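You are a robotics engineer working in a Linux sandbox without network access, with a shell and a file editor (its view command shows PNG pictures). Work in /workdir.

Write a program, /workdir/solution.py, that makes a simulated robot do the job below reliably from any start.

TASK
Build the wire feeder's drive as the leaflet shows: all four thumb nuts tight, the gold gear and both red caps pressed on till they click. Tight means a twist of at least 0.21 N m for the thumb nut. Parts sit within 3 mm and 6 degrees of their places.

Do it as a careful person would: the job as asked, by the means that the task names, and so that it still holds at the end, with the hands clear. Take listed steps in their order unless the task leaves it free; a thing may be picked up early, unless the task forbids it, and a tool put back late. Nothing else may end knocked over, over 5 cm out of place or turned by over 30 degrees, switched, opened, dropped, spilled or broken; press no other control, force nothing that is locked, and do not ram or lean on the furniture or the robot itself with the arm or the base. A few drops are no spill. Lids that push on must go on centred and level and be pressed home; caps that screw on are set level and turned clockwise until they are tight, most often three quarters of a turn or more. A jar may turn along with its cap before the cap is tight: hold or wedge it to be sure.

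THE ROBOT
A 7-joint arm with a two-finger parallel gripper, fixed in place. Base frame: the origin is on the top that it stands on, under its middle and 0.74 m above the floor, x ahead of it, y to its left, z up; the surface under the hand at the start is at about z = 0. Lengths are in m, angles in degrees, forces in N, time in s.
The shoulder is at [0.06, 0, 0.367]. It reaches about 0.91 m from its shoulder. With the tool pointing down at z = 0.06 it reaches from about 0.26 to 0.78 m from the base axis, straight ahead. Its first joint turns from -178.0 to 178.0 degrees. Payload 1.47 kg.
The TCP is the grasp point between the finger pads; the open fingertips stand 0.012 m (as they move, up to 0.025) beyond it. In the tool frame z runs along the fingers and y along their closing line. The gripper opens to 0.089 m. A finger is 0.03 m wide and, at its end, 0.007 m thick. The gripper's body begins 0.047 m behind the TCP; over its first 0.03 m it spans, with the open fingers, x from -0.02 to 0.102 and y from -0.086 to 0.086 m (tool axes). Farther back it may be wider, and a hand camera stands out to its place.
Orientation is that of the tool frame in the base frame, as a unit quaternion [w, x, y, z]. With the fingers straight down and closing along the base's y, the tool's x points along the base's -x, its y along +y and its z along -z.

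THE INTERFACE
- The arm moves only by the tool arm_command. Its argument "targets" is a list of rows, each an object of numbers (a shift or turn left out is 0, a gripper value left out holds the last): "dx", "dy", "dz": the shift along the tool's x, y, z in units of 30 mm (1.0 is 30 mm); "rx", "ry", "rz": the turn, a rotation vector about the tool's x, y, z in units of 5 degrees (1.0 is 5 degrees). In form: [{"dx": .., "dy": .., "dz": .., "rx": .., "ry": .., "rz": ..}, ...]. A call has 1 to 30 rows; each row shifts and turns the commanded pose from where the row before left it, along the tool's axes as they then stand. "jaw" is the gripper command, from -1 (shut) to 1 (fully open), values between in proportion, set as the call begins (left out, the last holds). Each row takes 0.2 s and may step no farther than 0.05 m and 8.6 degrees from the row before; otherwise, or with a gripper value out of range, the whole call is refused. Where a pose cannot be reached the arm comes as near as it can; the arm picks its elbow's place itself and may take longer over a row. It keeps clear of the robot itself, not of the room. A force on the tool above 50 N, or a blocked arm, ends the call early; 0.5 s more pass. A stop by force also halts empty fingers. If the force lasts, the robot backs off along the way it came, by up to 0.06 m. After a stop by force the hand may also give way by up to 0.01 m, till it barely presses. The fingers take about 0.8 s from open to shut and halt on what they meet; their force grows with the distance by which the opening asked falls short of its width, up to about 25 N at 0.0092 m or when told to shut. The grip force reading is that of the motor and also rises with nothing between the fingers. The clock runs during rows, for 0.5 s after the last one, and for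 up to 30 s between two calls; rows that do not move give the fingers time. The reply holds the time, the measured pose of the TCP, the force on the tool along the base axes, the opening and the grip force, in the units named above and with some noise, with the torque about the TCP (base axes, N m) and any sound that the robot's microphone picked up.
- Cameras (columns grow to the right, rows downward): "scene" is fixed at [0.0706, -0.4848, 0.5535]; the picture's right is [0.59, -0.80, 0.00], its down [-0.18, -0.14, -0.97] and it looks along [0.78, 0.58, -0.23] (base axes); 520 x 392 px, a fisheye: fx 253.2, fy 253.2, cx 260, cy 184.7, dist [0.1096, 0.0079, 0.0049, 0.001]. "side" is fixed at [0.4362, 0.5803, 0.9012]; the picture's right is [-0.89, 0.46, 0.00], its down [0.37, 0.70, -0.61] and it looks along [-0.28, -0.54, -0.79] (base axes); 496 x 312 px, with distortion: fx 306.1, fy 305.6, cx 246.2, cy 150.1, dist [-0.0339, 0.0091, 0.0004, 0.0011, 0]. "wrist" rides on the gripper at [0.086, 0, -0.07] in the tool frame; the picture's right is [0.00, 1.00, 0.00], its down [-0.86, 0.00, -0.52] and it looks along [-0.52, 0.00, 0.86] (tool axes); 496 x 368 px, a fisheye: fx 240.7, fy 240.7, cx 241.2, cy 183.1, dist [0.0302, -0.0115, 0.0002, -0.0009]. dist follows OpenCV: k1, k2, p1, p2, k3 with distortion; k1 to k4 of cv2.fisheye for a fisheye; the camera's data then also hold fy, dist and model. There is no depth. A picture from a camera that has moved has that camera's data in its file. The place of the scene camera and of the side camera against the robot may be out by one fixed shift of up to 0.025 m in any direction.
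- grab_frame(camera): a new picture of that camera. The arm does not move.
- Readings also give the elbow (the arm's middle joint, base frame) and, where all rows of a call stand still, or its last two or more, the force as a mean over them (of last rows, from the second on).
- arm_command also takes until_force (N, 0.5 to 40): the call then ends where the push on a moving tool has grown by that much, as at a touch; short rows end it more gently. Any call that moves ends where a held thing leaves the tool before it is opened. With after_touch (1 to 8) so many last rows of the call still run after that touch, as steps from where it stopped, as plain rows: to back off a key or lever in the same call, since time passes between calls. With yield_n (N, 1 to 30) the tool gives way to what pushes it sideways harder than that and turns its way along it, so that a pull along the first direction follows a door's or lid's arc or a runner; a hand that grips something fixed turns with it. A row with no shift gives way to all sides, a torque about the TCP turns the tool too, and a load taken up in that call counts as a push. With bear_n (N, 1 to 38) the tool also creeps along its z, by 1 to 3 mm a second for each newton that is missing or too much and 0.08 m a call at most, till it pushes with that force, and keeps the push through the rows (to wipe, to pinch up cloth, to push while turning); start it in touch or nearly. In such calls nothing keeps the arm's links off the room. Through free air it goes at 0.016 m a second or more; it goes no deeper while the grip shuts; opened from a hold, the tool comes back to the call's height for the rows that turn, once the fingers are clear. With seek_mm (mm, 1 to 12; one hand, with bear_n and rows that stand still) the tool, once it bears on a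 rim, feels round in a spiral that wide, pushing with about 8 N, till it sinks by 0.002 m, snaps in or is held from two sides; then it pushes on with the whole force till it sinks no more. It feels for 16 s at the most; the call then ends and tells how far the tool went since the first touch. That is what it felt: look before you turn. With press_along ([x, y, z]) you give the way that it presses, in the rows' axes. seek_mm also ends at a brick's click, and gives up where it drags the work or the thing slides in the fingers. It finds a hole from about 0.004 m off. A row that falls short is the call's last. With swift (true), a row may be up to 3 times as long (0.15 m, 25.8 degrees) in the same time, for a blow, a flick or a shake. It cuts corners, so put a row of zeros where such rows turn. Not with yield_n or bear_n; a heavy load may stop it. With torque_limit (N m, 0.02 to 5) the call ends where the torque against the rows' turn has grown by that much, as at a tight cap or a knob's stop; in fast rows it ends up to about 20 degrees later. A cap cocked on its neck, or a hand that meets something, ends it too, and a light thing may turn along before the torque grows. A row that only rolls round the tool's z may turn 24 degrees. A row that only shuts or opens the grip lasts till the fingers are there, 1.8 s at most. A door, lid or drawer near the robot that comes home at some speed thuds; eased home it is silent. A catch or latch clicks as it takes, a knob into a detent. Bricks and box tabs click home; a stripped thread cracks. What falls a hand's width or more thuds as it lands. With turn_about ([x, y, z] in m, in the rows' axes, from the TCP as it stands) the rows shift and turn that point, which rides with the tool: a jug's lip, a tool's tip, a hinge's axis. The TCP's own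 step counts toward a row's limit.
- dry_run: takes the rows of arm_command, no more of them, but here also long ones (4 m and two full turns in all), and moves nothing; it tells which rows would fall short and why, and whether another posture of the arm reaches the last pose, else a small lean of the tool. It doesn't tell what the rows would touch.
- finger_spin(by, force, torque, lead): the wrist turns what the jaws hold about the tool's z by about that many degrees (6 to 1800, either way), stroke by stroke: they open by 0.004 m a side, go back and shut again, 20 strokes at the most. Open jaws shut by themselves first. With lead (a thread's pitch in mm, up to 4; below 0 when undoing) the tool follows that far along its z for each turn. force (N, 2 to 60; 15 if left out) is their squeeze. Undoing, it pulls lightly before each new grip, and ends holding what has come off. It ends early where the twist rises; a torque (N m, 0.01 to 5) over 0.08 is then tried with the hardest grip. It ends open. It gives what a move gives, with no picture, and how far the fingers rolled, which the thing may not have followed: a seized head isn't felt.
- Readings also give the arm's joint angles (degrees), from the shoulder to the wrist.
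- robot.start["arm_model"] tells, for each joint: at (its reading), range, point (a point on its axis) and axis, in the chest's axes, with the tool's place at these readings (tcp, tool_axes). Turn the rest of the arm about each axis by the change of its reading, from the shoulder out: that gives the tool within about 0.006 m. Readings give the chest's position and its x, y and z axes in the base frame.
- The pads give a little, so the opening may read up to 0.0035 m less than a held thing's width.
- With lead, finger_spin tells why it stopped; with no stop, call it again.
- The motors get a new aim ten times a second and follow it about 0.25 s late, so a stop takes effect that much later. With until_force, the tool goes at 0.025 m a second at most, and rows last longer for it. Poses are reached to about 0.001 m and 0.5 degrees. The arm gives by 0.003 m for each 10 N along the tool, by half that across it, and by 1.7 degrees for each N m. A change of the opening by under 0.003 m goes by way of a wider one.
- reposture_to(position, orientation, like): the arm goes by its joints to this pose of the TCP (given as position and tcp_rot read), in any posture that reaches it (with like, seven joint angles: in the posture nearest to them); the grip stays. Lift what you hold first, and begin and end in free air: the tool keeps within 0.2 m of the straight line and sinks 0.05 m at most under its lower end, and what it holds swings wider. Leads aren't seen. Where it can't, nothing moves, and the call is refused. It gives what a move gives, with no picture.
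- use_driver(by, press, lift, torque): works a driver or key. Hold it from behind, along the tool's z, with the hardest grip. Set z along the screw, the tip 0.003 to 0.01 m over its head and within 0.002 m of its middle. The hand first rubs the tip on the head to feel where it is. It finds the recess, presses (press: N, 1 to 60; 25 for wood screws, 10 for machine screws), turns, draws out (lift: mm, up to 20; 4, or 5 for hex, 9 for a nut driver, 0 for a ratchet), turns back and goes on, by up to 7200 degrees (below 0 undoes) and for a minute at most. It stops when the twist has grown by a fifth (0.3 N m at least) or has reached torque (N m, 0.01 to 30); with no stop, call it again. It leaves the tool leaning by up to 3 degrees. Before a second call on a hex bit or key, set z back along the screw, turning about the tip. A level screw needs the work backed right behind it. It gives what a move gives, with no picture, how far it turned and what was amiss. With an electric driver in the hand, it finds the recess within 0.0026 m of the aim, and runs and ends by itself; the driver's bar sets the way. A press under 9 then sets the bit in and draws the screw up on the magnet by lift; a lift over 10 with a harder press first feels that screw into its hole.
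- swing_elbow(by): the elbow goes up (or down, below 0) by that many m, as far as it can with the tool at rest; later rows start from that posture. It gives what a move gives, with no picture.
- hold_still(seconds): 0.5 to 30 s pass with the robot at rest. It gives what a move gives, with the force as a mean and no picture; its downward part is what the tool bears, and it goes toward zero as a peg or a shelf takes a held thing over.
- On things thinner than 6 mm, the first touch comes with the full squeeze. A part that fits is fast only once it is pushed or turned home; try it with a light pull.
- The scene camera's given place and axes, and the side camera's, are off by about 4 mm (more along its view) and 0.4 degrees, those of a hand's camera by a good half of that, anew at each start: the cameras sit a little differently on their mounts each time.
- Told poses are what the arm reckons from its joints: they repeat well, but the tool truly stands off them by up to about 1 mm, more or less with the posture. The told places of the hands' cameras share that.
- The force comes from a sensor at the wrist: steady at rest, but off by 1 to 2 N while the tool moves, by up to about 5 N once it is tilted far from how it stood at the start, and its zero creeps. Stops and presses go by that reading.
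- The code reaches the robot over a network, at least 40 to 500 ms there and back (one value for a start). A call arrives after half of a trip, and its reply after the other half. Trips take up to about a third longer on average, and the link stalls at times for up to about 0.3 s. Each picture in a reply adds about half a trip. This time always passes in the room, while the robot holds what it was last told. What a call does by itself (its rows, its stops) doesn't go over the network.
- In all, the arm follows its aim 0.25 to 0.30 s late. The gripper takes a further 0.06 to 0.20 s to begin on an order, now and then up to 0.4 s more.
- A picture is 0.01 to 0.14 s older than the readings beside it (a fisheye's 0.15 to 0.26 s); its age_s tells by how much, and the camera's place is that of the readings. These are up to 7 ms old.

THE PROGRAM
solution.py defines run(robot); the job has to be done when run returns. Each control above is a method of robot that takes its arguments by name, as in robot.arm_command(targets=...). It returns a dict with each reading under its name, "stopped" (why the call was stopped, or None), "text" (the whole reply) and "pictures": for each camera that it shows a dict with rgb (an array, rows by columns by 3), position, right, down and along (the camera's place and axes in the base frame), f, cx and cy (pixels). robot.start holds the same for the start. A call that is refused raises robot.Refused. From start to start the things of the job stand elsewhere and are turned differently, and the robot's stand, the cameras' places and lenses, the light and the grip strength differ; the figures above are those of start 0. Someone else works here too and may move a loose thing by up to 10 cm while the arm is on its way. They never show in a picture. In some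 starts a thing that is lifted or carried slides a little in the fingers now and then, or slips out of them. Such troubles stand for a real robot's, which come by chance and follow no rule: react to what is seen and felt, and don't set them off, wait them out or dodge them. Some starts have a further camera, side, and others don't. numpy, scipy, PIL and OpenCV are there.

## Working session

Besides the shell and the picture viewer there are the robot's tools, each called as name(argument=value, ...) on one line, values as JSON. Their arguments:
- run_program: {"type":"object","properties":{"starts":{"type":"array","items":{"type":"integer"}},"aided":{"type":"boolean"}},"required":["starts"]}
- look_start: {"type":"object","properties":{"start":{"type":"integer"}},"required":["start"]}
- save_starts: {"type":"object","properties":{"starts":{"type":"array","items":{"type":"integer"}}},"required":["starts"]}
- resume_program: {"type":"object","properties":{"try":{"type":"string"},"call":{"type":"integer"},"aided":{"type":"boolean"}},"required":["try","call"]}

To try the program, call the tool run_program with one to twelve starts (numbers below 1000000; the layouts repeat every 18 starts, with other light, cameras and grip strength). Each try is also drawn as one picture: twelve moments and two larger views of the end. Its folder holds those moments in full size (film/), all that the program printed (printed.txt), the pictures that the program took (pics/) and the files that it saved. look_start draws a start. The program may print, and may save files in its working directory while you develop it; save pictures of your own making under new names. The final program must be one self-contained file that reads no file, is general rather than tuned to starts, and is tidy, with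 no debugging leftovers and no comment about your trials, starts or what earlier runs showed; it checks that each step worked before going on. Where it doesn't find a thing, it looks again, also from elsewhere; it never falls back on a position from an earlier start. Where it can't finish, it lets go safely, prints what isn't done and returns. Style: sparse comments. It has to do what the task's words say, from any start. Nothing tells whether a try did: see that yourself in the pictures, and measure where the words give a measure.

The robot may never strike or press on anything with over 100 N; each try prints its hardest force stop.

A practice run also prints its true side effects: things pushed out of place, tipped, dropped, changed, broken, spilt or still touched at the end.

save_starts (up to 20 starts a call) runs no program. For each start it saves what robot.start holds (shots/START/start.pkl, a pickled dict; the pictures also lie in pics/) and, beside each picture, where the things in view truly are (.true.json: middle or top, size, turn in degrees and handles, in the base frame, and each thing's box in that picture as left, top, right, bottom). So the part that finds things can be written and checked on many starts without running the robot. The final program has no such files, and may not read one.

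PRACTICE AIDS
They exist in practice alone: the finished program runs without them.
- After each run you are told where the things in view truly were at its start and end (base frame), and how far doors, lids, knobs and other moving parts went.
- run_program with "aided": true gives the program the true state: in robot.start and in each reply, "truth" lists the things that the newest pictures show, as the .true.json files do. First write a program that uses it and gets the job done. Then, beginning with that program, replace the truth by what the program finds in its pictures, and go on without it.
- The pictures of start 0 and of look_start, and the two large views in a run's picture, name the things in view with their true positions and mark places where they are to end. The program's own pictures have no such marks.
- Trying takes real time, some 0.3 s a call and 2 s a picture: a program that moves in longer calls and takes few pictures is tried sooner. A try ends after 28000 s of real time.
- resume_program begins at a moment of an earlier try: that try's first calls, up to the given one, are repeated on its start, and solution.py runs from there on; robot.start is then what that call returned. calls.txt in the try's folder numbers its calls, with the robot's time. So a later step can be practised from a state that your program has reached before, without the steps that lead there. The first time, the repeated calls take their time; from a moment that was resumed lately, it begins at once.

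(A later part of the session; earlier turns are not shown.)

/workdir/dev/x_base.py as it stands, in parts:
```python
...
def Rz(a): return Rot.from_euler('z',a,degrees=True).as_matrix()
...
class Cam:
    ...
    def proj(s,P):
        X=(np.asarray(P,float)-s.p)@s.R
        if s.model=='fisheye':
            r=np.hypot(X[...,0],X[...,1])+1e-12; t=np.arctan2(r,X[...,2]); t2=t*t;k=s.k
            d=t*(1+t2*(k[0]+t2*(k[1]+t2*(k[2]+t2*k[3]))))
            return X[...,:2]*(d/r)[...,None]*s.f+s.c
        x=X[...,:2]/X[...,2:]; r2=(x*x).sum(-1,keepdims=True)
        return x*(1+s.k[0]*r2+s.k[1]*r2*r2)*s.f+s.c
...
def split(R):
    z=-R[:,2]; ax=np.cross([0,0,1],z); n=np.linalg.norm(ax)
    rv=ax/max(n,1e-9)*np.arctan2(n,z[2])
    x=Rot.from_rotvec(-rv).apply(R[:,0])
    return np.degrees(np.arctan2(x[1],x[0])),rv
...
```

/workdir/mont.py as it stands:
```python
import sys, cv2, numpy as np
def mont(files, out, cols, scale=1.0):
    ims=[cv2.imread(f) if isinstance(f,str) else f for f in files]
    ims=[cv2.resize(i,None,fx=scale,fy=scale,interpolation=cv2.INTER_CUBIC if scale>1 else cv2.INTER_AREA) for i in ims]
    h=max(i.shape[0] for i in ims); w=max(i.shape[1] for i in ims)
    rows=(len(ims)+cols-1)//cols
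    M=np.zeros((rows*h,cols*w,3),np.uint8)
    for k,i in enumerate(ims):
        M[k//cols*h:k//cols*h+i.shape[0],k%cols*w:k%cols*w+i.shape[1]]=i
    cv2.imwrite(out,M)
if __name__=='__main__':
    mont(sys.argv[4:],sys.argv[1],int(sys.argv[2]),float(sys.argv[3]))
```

View /workdir/pics/a.png

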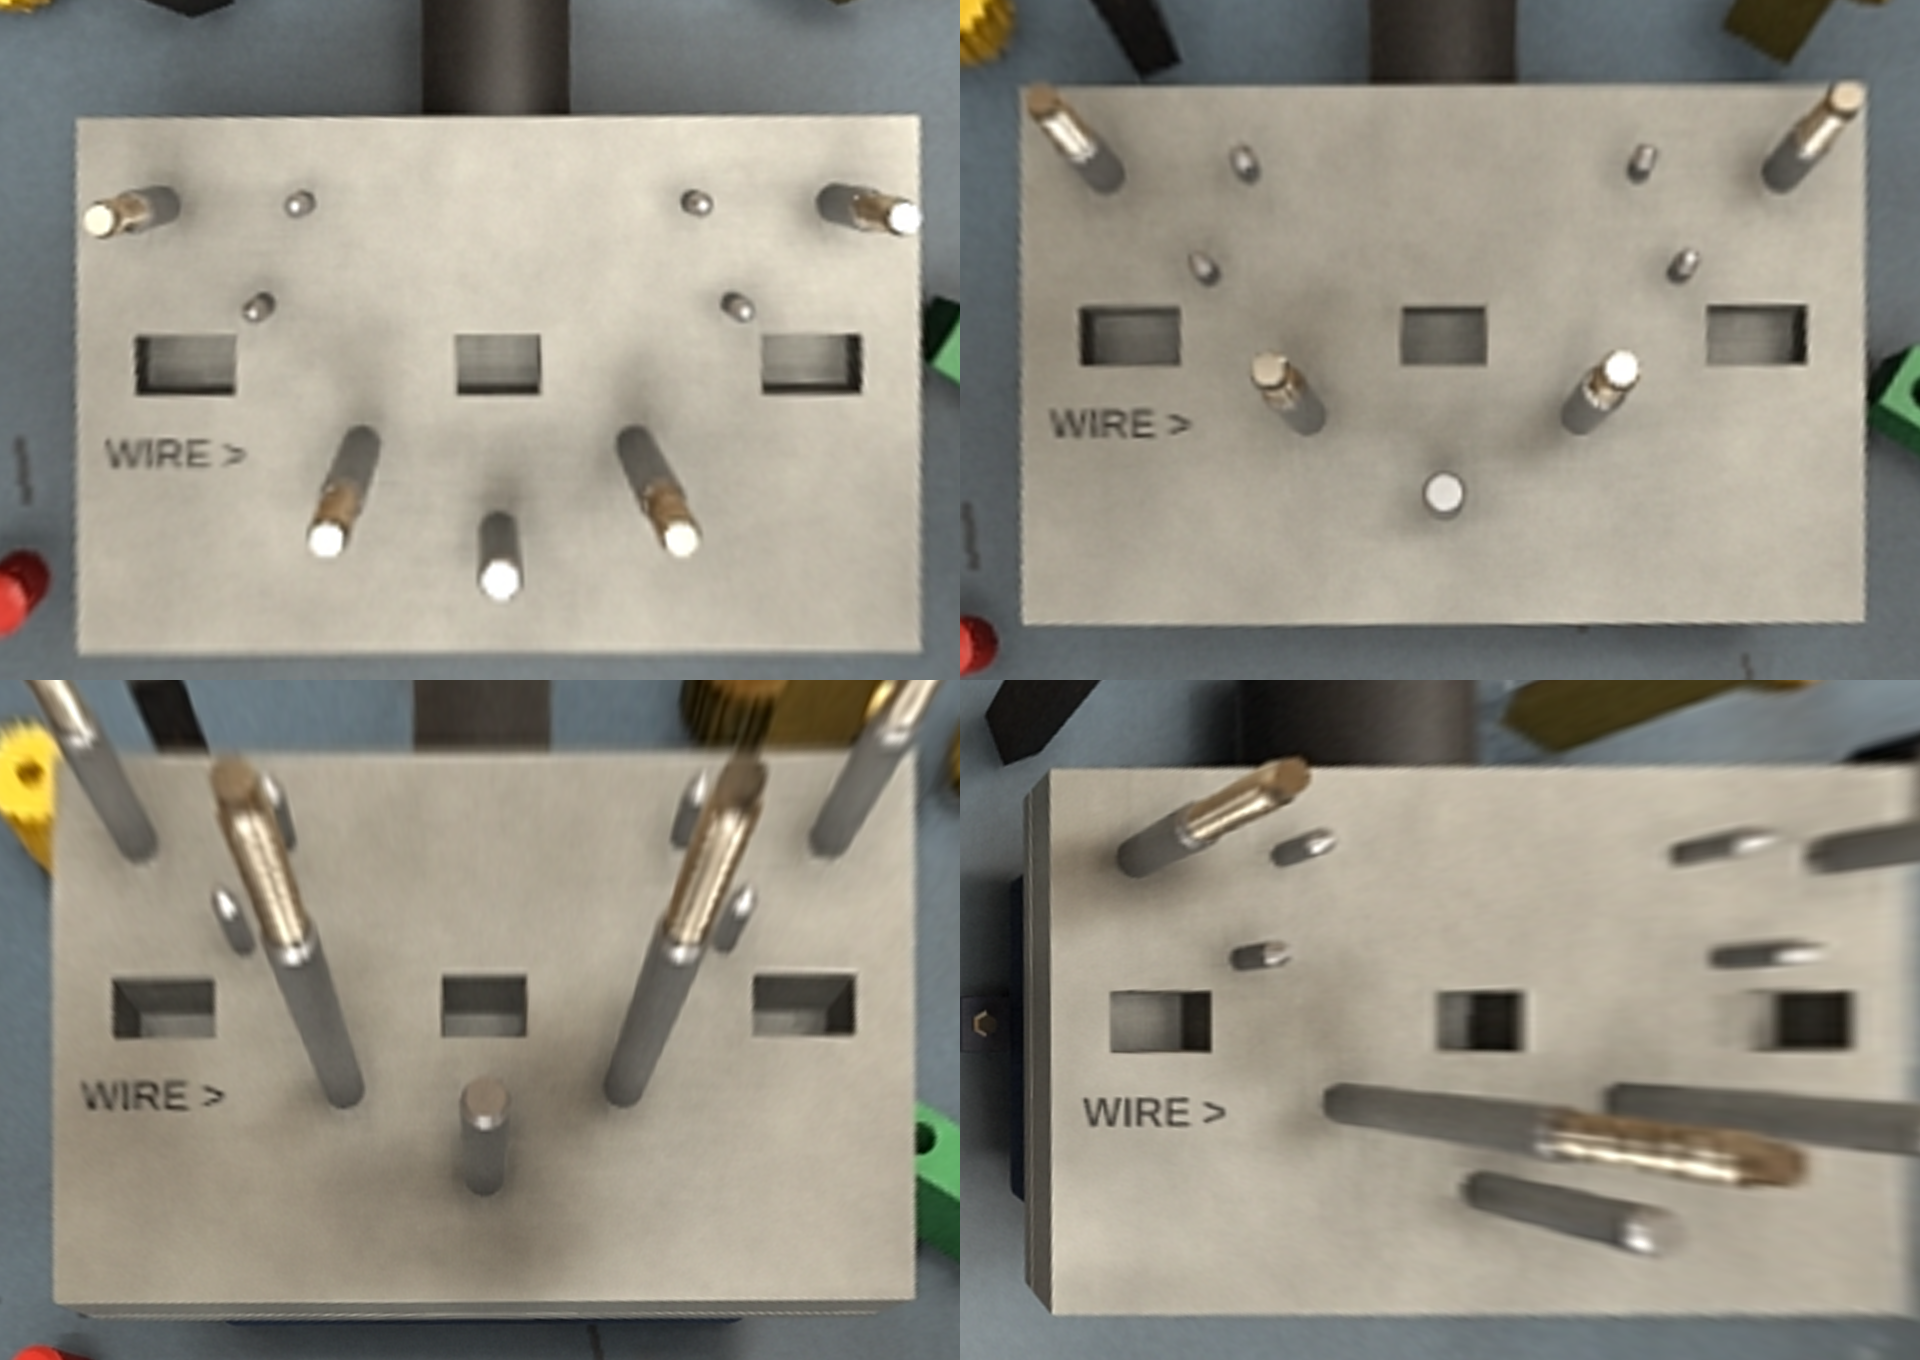

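```bash
cd /workdir; cat > dev/fit.py <<'E'
import sys,glob,copy; sys.path.insert(0,'dev'); sys.path.insert(0,'.')
from x_base import *
from mont import mont
from scipy.optimize import least_squares
np.set_printoptions(suppress=True,precision=2,linewidth=200)
def corr(c,x):
    d=copy.copy(c); d.p=c.p+c.R@(x[:3]*1e-3); d.R=c.R@Rot.from_rotvec(x[3:6],degrees=True).as_matrix(); return d
def seg(a,b,n,m=0.1):
    a,b=np.array(a,float),np.array(b,float); t=np.linspace(m,1-m,n)[:,None]
    return np.hstack([a+(b-a)*t,np.tile((b-a)/np.linalg.norm(b-a),(n,1))])
def rect(u0,u1,v0,v1,z,n,m=0.12):
    C=[(u0,v0,z),(u1,v0,z),(u1,v1,z),(u0,v1,z)]
    return np.vstack([seg(C[i],C[(i+1)%4],n,m) for i in range(4)])
def circ(u,v,z,r,n=24,a0=0,a1=360):
    a=np.radians(np.linspace(a0,a1,n,endpoint=False)); return np.c_[u+r*np.cos(a),v+r*np.sin(a),z+0*a,-np.sin(a),np.cos(a),0*a]
def sides(u,v,z0,z1,r,eye,n=6):
    d=eye[:2]-[u,v]; a=np.arctan2(d[1],d[0]); b=np.arccos(min(1,r/np.linalg.norm(d)))
    return np.vstack([seg((u+r*np.cos(a+s*b),v+r*np.sin(a+s*b),z0),(u+r*np.cos(a+s*b),v+r*np.sin(a+s*b),z1),n) for s in (1,-1)])
def find(c,P,T,rng,gam=1.0):
    uv=c.proj(P); t=c.proj(P+T*1e-4)-uv; t/=np.linalg.norm(t,axis=1,keepdims=True); n=np.c_[-t[:,1],t[:,0]]
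    s=np.arange(-rng-1,rng+1.01,0.25)
    img=(c.rgb/255.)**gam*255
    prof=cv2.remap(cv2.GaussianBlur(img.astype(np.float32),(0,0),0.6),(uv[:,None]+n[:,None]*s[None,:,None]).astype(np.float32),None,cv2.INTER_LINEAR)
    g=np.linalg.norm(prof[:,4:]-prof[:,:-4],axis=2); s=s[2:-2]
    g=cv2.GaussianBlur(g,(7,1),1.5)
    k=g[:,1:-1].argmax(1)+1; i=np.arange(len(k)); a,b,d=g[i,k-1],g[i,k],g[i,k+1]
    off=s[k]+0.25*0.5*(a-d)/np.minimum(a-2*b+d,-1e-6)
    ok=(b>=a)&(b>=d)&(b>6)&(uv[:,1]>4)&(uv[:,1]<330)&(np.linalg.norm(uv-c.c,axis=1)<235)&~((uv[:,1]>220)&(abs(uv[:,0]-242)>78))
    return uv+n*np.clip(off,-rng,rng)[:,None],n,ok
def fit(cams,model,x0,free,rngs=(6,3,2,1.5,1.5),gam=1.0,prior=None):
    x=dict(x0)
    def ev(x):
        cs=[corr(c,np.array([x[k] for k in 'cx cy cz ca cb cc'.split()])) for c in cams]
        out=[]
        for c in cs:
            R=Rz(x['yaw']); o=np.array([x['x'],x['y'],x['z']])
            E=model(x,(c.p*1e3-o)@R)
            out.append((c,(E[:,:3]@R.T+o)*1e-3,E[:,3:]@R.T))
        return out
    for rng in rngs:
        F=[find(c,P,T,rng,gam) for c,P,T in ev(x)]
        def res(v,split=False):
            y={**x,**dict(zip(free,v))}
            r=[((c.proj(P)-f[0])*f[1]).sum(1)[f[2]] for (c,P,T),f in zip(ev(y),F)]
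            return r if split else np.concatenate(r+[0.01*(v-[x0[k] for k in free])])
        r=least_squares(res,[x[k] for k in free],loss='cauchy',f_scale=rng/6)
        x.update(zip(free,r.x))
    print('mad',np.array([np.median(abs(v)) for v in res(r.x,True)]))
    print({k:round(float(x[k]),2) for k in free})
    return x,ev(x)
def plate(x,eye):
    E=[rect(-x['W'],x['W'],x['v0'],x['v1'],0,30,0.03),rect(-x['mw'],x['mw'],-x['ph'],x['ph'],0,6)]
    for s in (1,-1):
        E.append(rect(s*x['pu']-x['pw'],s*x['pu']+x['pw'],-x['ph'],x['ph'],0,6))
    if 'ru' in x:
      for s in (1,-1):
        E+=[sides(s*x['ru'],x['rv'],0,24,x['rr'],eye),sides(s*x['au'],x['av'],0,16,x['ar'],eye),sides(s*x['s1u'],x['s1v'],0,7,x['sr'],eye,3),sides(s*x['s2u'],x['s2v'],0,7,x['sr'],eye,3)]
        E+=[circ(s*x['ru'],x['rv'],x['rh'],x['tr'],12),circ(s*x['au'],x['av'],x['ah'],x['tr'],12)]
      E+=[sides(0,x['dv'],0,16,x['dr'],eye),circ(0,x['dv'],x['dh'],x['dtr'],12)]
    return np.vstack(E)
C0=dict(cx=0,cy=0,cz=0,ca=0,cb=0,cc=0)
E
cat > dev/t2.py <<'E'
from fit import *
for run,n,px,py in (('008_start5',10,258,418),('004_start0',14,256,17)):
  L=pickle.load(open(f'runs/{run}/log.pkl','rb'))
  cams=[Cam(l['pic']) for l in L[:n]]
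  for gam in (1.0,2.2):
    x=dict(C0,x=px,y=py,z=45,yaw=-90,W=105,v0=-72,v1=62,mw=10.5,ph=7.5,pu=78,pw=12.5)
    x,_=fit(cams,plate,x,list(C0)+['x','y','z','yaw'],(14,8,4),gam)
    x,ev=fit(cams,plate,x,list(x),(3,2,1.5,1.5),gam)
    x.update(ru=33.5,rv=-19.5,rr=4.5,au=84,av=40,ar=4.5,s1u=48,s1v=40.5,s2u=58,s2v=15,sr=3,rh=42,ah=33,tr=3.3,dv=-41,dr=4.5,dh=20,dtr=3.8)
    x,ev=fit(cams,plate,x,list(x)[17:],(4,3,2,1.5,1.5),gam)
  if n==10:
    pickle.dump(x,open('dev/cal5.pkl','wb'))
    ims=[]
    for c,P,T in [ev[5],ev[7]]:
        im=cv2.resize(c.rgb[:,:,::-1],None,fx=4,fy=4,interpolation=cv2.INTER_CUBIC)
        for u in c.proj(P): cv2.circle(im,tuple(np.round((u+0.5)*4-0.5).astype(int)),1,(0,0,255),-1)
        ims.append(im[:800,100:1900])
    mont(ims,'pics/a.png',1)
E
python3 dev/t2.py
```

```text
mad [0.26 0.2  0.18 0.15 0.15 0.17 0.26 0.18 0.13 0.15]
{'cx': -1.31, 'cy': -2.57, 'cz': -2.32, 'ca': 0.01, 'cb': -0.2, 'cc': 0.13, 'x': 257.51, 'y': 415.31, 'z': 46.4, 'yaw': -90.09}
mad [0.29 0.16 0.21 0.12 0.14 0.15 0.28 0.17 0.17 0.14]
{'cx': -1.32, 'cy': -2.85, 'cz': -1.68, 'ca': -0.0, 'cb': -0.19, 'cc': 0.11, 'x': 257.51, 'y': 415.32, 'z': 46.13, 'yaw': -90.06, 'W': 104.79, 'v0': -71.75, 'v1': 61.76, 'mw': 10.5, 'ph': 7.45, 'pu': 77.81, 'pw': 12.43}
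mad [0.29 0.16 0.21 0.14 0.14 0.19 0.31 0.16 0.19 0.18]
{'ru': 33.96, 'rv': -19.96, 'rr': 4.88, 'au': 83.94, 'av': 39.97, 'ar': 4.94, 's1u': 48.29, 's1v': 40.47, 's2u': 58.29, 's2v': 15.26, 'sr': 3.0, 'rh': 42.06, 'ah': 30.03, 'tr': 2.98, 'dv': -41.26, 'dr': 4.9, 'dh': 20.0, 'dtr': 3.74}
mad [0.21 0.25 0.18 0.16 0.16 0.23 0.24 0.2  0.14 0.16]
{'cx': -1.34, 'cy': -2.67, 'cz': -2.41, 'ca': -0.01, 'cb': -0.19, 'cc': 0.13, 'x': 257.49, 'y': 415.31, 'z': 46.35, 'yaw': -90.08}
mad [0.26 0.14 0.21 0.15 0.14 0.14 0.26 0.18 0.18 0.14]
{'cx': -1.33, 'cy': -3.01, 'cz': -1.53, 'ca': -0.02, 'cb': -0.19, 'cc': 0.12, 'x': 257.52, 'y': 415.32, 'z': 46.0, 'yaw': -90.07, 'W': 104.68, 'v0': -71.64, 'v1': 61.62, 'mw': 10.67, 'ph': 7.6, 'pu': 77.82, 'pw': 12.58}
mad [0.26 0.13 0.21 0.14 0.14 0.18 0.31 0.16 0.18 0.17]
{'ru': 33.94, 'rv': -19.98, 'rr': 4.98, 'au': 83.92, 'av': 39.95, 'ar': 5.02, 's1u': 48.28, 's1v': 40.44, 's2u': 58.29, 's2v': 15.24, 'sr': 3.07, 'rh': 42.11, 'ah': 30.03, 'tr': 2.9, 'dv': -41.28, 'dr': 5.03, 'dh': 19.99, 'dtr': 3.69}
mad [0.15 0.26 0.09 0.12 0.13 0.1  0.11 0.2  0.2  0.15 0.17 0.13 0.15 0.19]
{'cx': -0.86, 'cy': -12.34, 'cz': 19.58, 'ca': 0.22, 'cb': 0.41, 'cc': -0.52, 'x': 258.7, 'y': 15.4, 'z': 22.82, 'yaw': -89.52}
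mad [0.14 0.25 0.1  0.1  0.11 0.1  0.13 0.2  0.15 0.13 0.15 0.13 0.14 0.17]
{'cx': -0.87, 'cy': -14.03, 'cz': 22.47, 'ca': 0.22, 'cb': 0.42, 'cc': -0.51, 'x': 258.72, 'y': 15.4, 'z': 19.58, 'yaw': -89.53, 'W': 105.0, 'v0': -71.99, 'v1': 61.9, 'mw': 10.39, 'ph': 7.48, 'pu': 77.81, 'pw': 12.42}
mad [0.16 0.26 0.12 0.14 0.15 0.15 0.15 0.2  0.21 0.16 0.15 0.15 0.16 0.17]
{'ru': 33.96, 'rv': -19.88, 'rr': 4.85, 'au': 83.84, 'av': 40.02, 'ar': 4.93, 's1u': 48.29, 's1v': 40.5, 's2u': 58.28, 's2v': 15.19, 'sr': 3.01, 'rh': 42.42, 'ah': 30.18, 'tr': 3.05, 'dv': -41.28, 'dr': 4.89, 'dh': 20.11, 'dtr': 3.76}
mad [0.14 0.26 0.15 0.16 0.17 0.13 0.14 0.18 0.13 0.17 0.18 0.15 0.17 0.23]
{'cx': -0.86, 'cy': -10.62, 'cz': 16.38, 'ca': 0.19, 'cb': 0.41, 'cc': -0.52, 'x': 258.68, 'y': 15.37, 'z': 26.3, 'yaw': -89.53}
mad [0.11 0.28 0.08 0.08 0.12 0.1  0.12 0.18 0.16 0.14 0.15 0.1  0.11 0.16]
{'cx': -0.82, 'cy': -14.56, 'cz': 23.38, 'ca': 0.19, 'cb': 0.4, 'cc': -0.51, 'x': 258.68, 'y': 15.37, 'z': 18.78, 'yaw': -89.54, 'W': 104.71, 'v0': -71.66, 'v1': 61.67, 'mw': 10.61, 'ph': 7.66, 'pu': 77.75, 'pw': 12.56}
mad [0.13 0.3  0.08 0.11 0.14 0.12 0.14 0.18 0.21 0.17 0.15 0.12 0.14 0.16]
{'ru': 33.93, 'rv': -19.81, 'rr': 4.96, 'au': 83.76, 'av': 40.0, 'ar': 5.03, 's1u': 48.24, 's1v': 40.49, 's2u': 58.17, 's2v': 15.22, 'sr': 3.11, 'rh': 42.43, 'ah': 30.07, 'tr': 2.98, 'dv': -41.2, 'dr': 5.02, 'dh': 20.16, 'dtr': 3.68}
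```

View /workdir/pics/a.png

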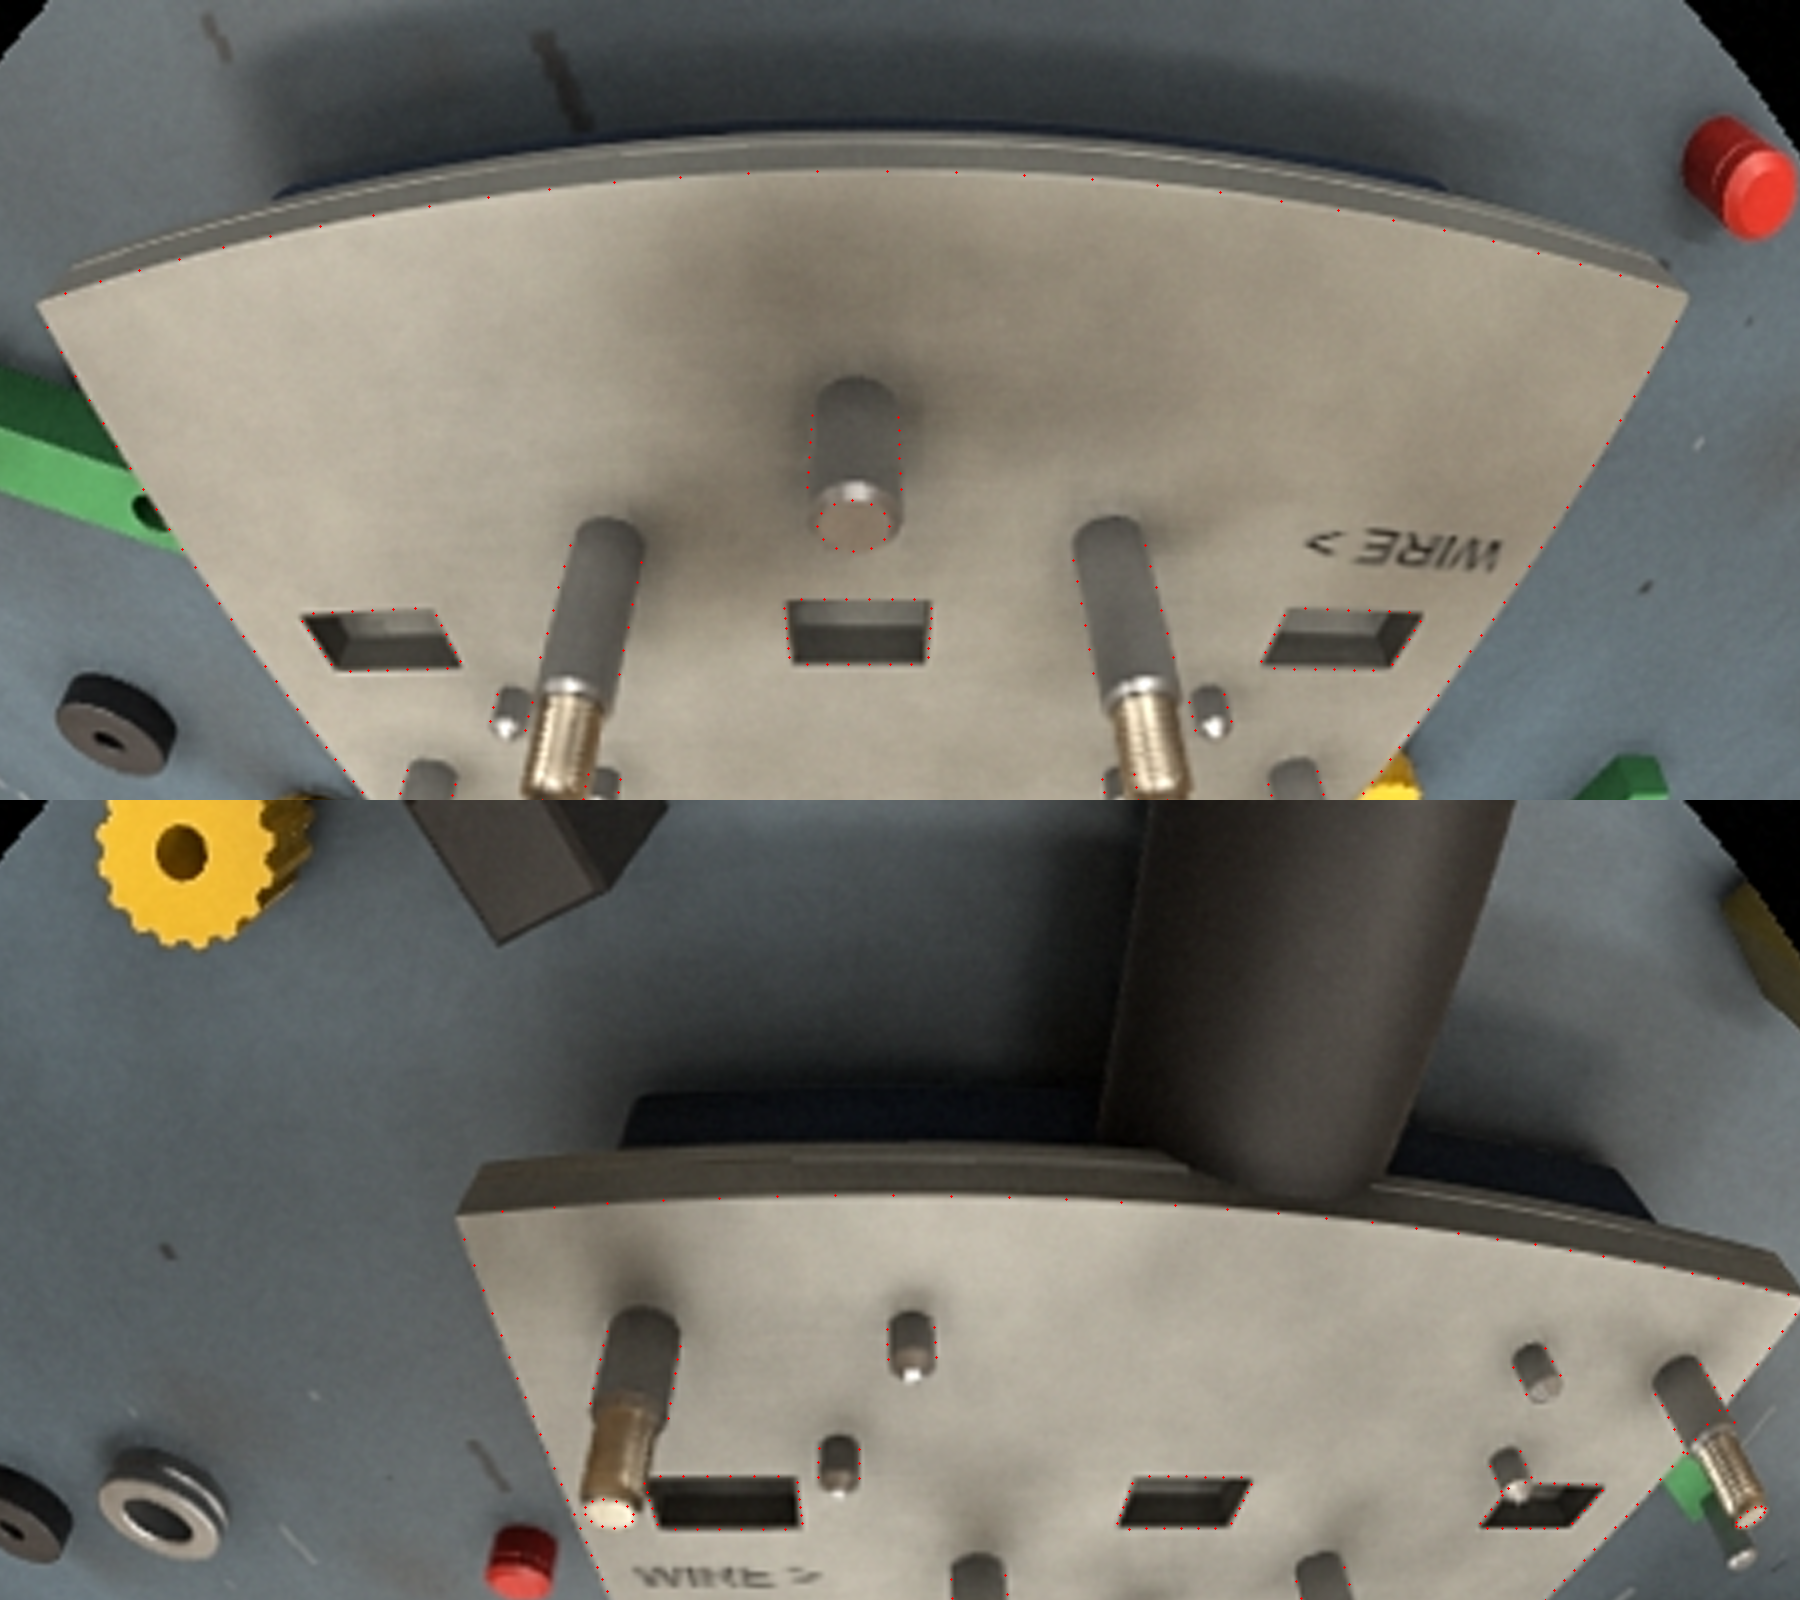

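```bash
cd /workdir
cat > dev/t2.py <<'E'
from fit import *
L=pickle.load(open(f'runs/008_start5/log.pkl','rb'))
cal=pickle.load(open('dev/cal5.pkl','rb')); cal={k:cal[k] for k in C0}
def near(z,r,eye,n=12,u=0):
    a=np.degrees(np.arctan2(eye[1],eye[0]-u)); return circ(u,0,z,r,n,a-55,a+65)
def guide(x,eye):
    E=[rect(-x['a'],x['a'],-x['b'],x['b'],x['h'],8)]
    for su in (1,-1):
        for sv in (1,-1): E.append(seg((su*x['a'],sv*x['b'],0),(su*x['a'],sv*x['b'],38),6))
    return np.vstack(E)
M={'inlet guide':(guide,dict(a=12,b=7,h=39)),'outlet guide':(guide,dict(a=12,b=7,h=39)),'middle guide':(guide,dict(a=10,b=7,h=39)),
'roll gear':(lambda x,e:np.vstack([circ(0,0,x['h'],x['ri']),circ(0,0,x['h']-1,x['rh']),sides(0,0,15,26,x['rh'],e),near(x['h2'],x['r2'],e),near(x['h2'],x['rh'],e),near(x['h1'],x['r2'],e)]),dict(h=28,ri=5.4,rh=11,h2=14,r2=15,h1=10)),
'drive gear':(lambda x,e:np.vstack([circ(0,0,x['h'],x['ri']),circ(0,0,x['h']-.5,x['rh']),sides(0,0,12,22,x['rh'],e),near(x['h1'],x['rh'],e)]),dict(h=24,ri=5.4,rh=10,h1=10)),
'roll cap':(lambda x,e:np.vstack([circ(0,0,x['h'],x['ri']),circ(0,0,x['h1'],x['r']),near(0,x['r2'],e)]),dict(h=15,ri=6.5,r=9,h1=13,r2=9)),
'grooved roll':(lambda x,e:np.vstack([circ(0,0,x['h'],x['ri']),circ(0,0,x['h'],x['r'])]),dict(h=12,ri=11.5,r=19.5)),
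'pressure roll':(lambda x,e:np.vstack([circ(0,0,x['h'],x['ri']),circ(0,0,x['h'],x['r'])]),dict(h=12,ri=5.5,r=19.5)),
'thumb nut':(lambda x,e:np.vstack([circ(0,0,x['h'],x['ri']),circ(0,0,x['h'],x['r'],60)]),dict(h=17,ri=4,r=14)),
'pressure arm':(lambda x,e:np.vstack([rect(-x['a'],x['a'],-x['b'],x['b'],x['h'],12),circ(x['hu'],0,x['h'],x['ri']),circ(x['pu'],0,x['ph'],x['pt']),sides(x['pu'],0,16,36,x['pr'],e)]),dict(a=37,b=10,h=14,hu=-27,ri=5.4,pu=27,ph=38,pt=4,pr=5)),
}
def zoom(c,P,size,pts,n=320):
    z=P-c.p; d=np.linalg.norm(z); z/=d; x=np.cross(z,[0,0,1]); x/=np.linalg.norm(x); y=np.cross(z,x)
    g=np.linspace(-size/2,size/2,n)
    Q=P+g[None,:,None]*x+g[:,None,None]*y
    im=cv2.remap(c.rgb,c.proj(Q).astype(np.float32),None,cv2.INTER_CUBIC)[:,:,::-1].copy()
    v=pts-c.p; uv=np.c_[v@x,v@y]/(v@z)[:,None]*d/size*(n-1)+(n-1)/2
    for u in uv: cv2.circle(im,tuple(np.round(u).astype(int)),1,(255,0,255),-1)
    return im
ims=[]
for name,(m,d) in M.items():
    l=[l for l in L if l['tag']==name]; t=l[0]['t']; cams=[Cam(a['pic']) for a in l]
    c=np.array(t['centre'])*1e3
    if name in('inlet guide','outlet guide'): c-=Rz(t['yaw'])@[6,0,0]*(1 if name=='inlet guide' else -1)
    print(name,c,t['yaw'])
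    x=dict(cal,x=c[0],y=c[1],z=0,yaw=t['yaw'],**d)
    fr=['x','y']+(['yaw'] if 'guide' in name or 'arm' in name else [])
    x,ev=fit(cams,m,x,fr+list(d),(4,3,2,1.5))
    for c,P,T in ev[:2]: ims.append(zoom(c,np.array(t['centre']),max(t['size'])*1.3+0.012,P,300))
mont(ims,'pics/a.png',6)
E
python3 dev/t2.py
```

```text
inlet guide [-10.46 644.56  20.  ] 115.0
mad [0.5  0.34 0.11]
{'x': -11.17, 'y': 644.91, 'yaw': 115.25, 'a': 12.03, 'b': 6.8, 'h': 38.8}
outlet guide [367.09 315.14  20.  ] 59.0
mad [0.48 0.12 0.28]
{'x': 366.21, 'y': 315.58, 'yaw': 58.81, 'a': 11.64, 'b': 6.88, 'h': 39.6}
middle guide [363. 505.  20.] -160.0
mad [0.73 0.15 0.13]
{'x': 362.26, 'y': 505.48, 'yaw': -160.11, 'a': 9.96, 'b': 7.22, 'h': 39.36}
roll gear [ 93. 458.  14.] 91.0
mad [0.21 0.27 0.23]
{'x': 92.68, 'y': 458.15, 'h': 28.55, 'ri': 5.13, 'rh': 10.91, 'h2': 16.29, 'r2': 16.0, 'h1': 16.2}
drive gear [422. 322.  12.] 48.0
mad [0.38 0.54 0.56]
{'x': 421.72, 'y': 322.7, 'h': 23.96, 'ri': 5.4, 'rh': 9.75, 'h1': 11.44}
roll cap [177. 562.   8.] -8.0
mad [0.12 0.31 0.26]
{'x': 176.88, 'y': 562.22, 'h': 15.84, 'ri': 6.49, 'r': 9.01, 'h1': 13.35, 'r2': 8.41}
grooved roll [205. 668.   6.] 66.0
mad [0.69 0.15]
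{'x': 204.06, 'y': 668.45, 'h': 10.9, 'ri': 11.32, 'r': 19.53}
pressure roll [340. 189.   6.] -84.0
mad [0.47 0.64 0.28]
{'x': 339.22, 'y': 188.95, 'h': 12.0, 'ri': 5.51, 'r': 19.42}
thumb nut [368. 560.   9.] -85.0
mad [0.97 0.38 0.41]
{'x': 367.39, 'y': 560.12, 'h': 17.21, 'ri': 4.29, 'r': 14.79}
pressure arm [237. 252.  19.] -122.0
mad [0.37 0.14 0.47]
{'x': 236.68, 'y': 252.85, 'yaw': -122.03, 'a': 36.67, 'b': 10.05, 'h': 16.19, 'hu': -25.86, 'ri': 5.37, 'pu': 27.71, 'ph': 38.53, 'pt': 3.74, 'pr': 4.94}
```

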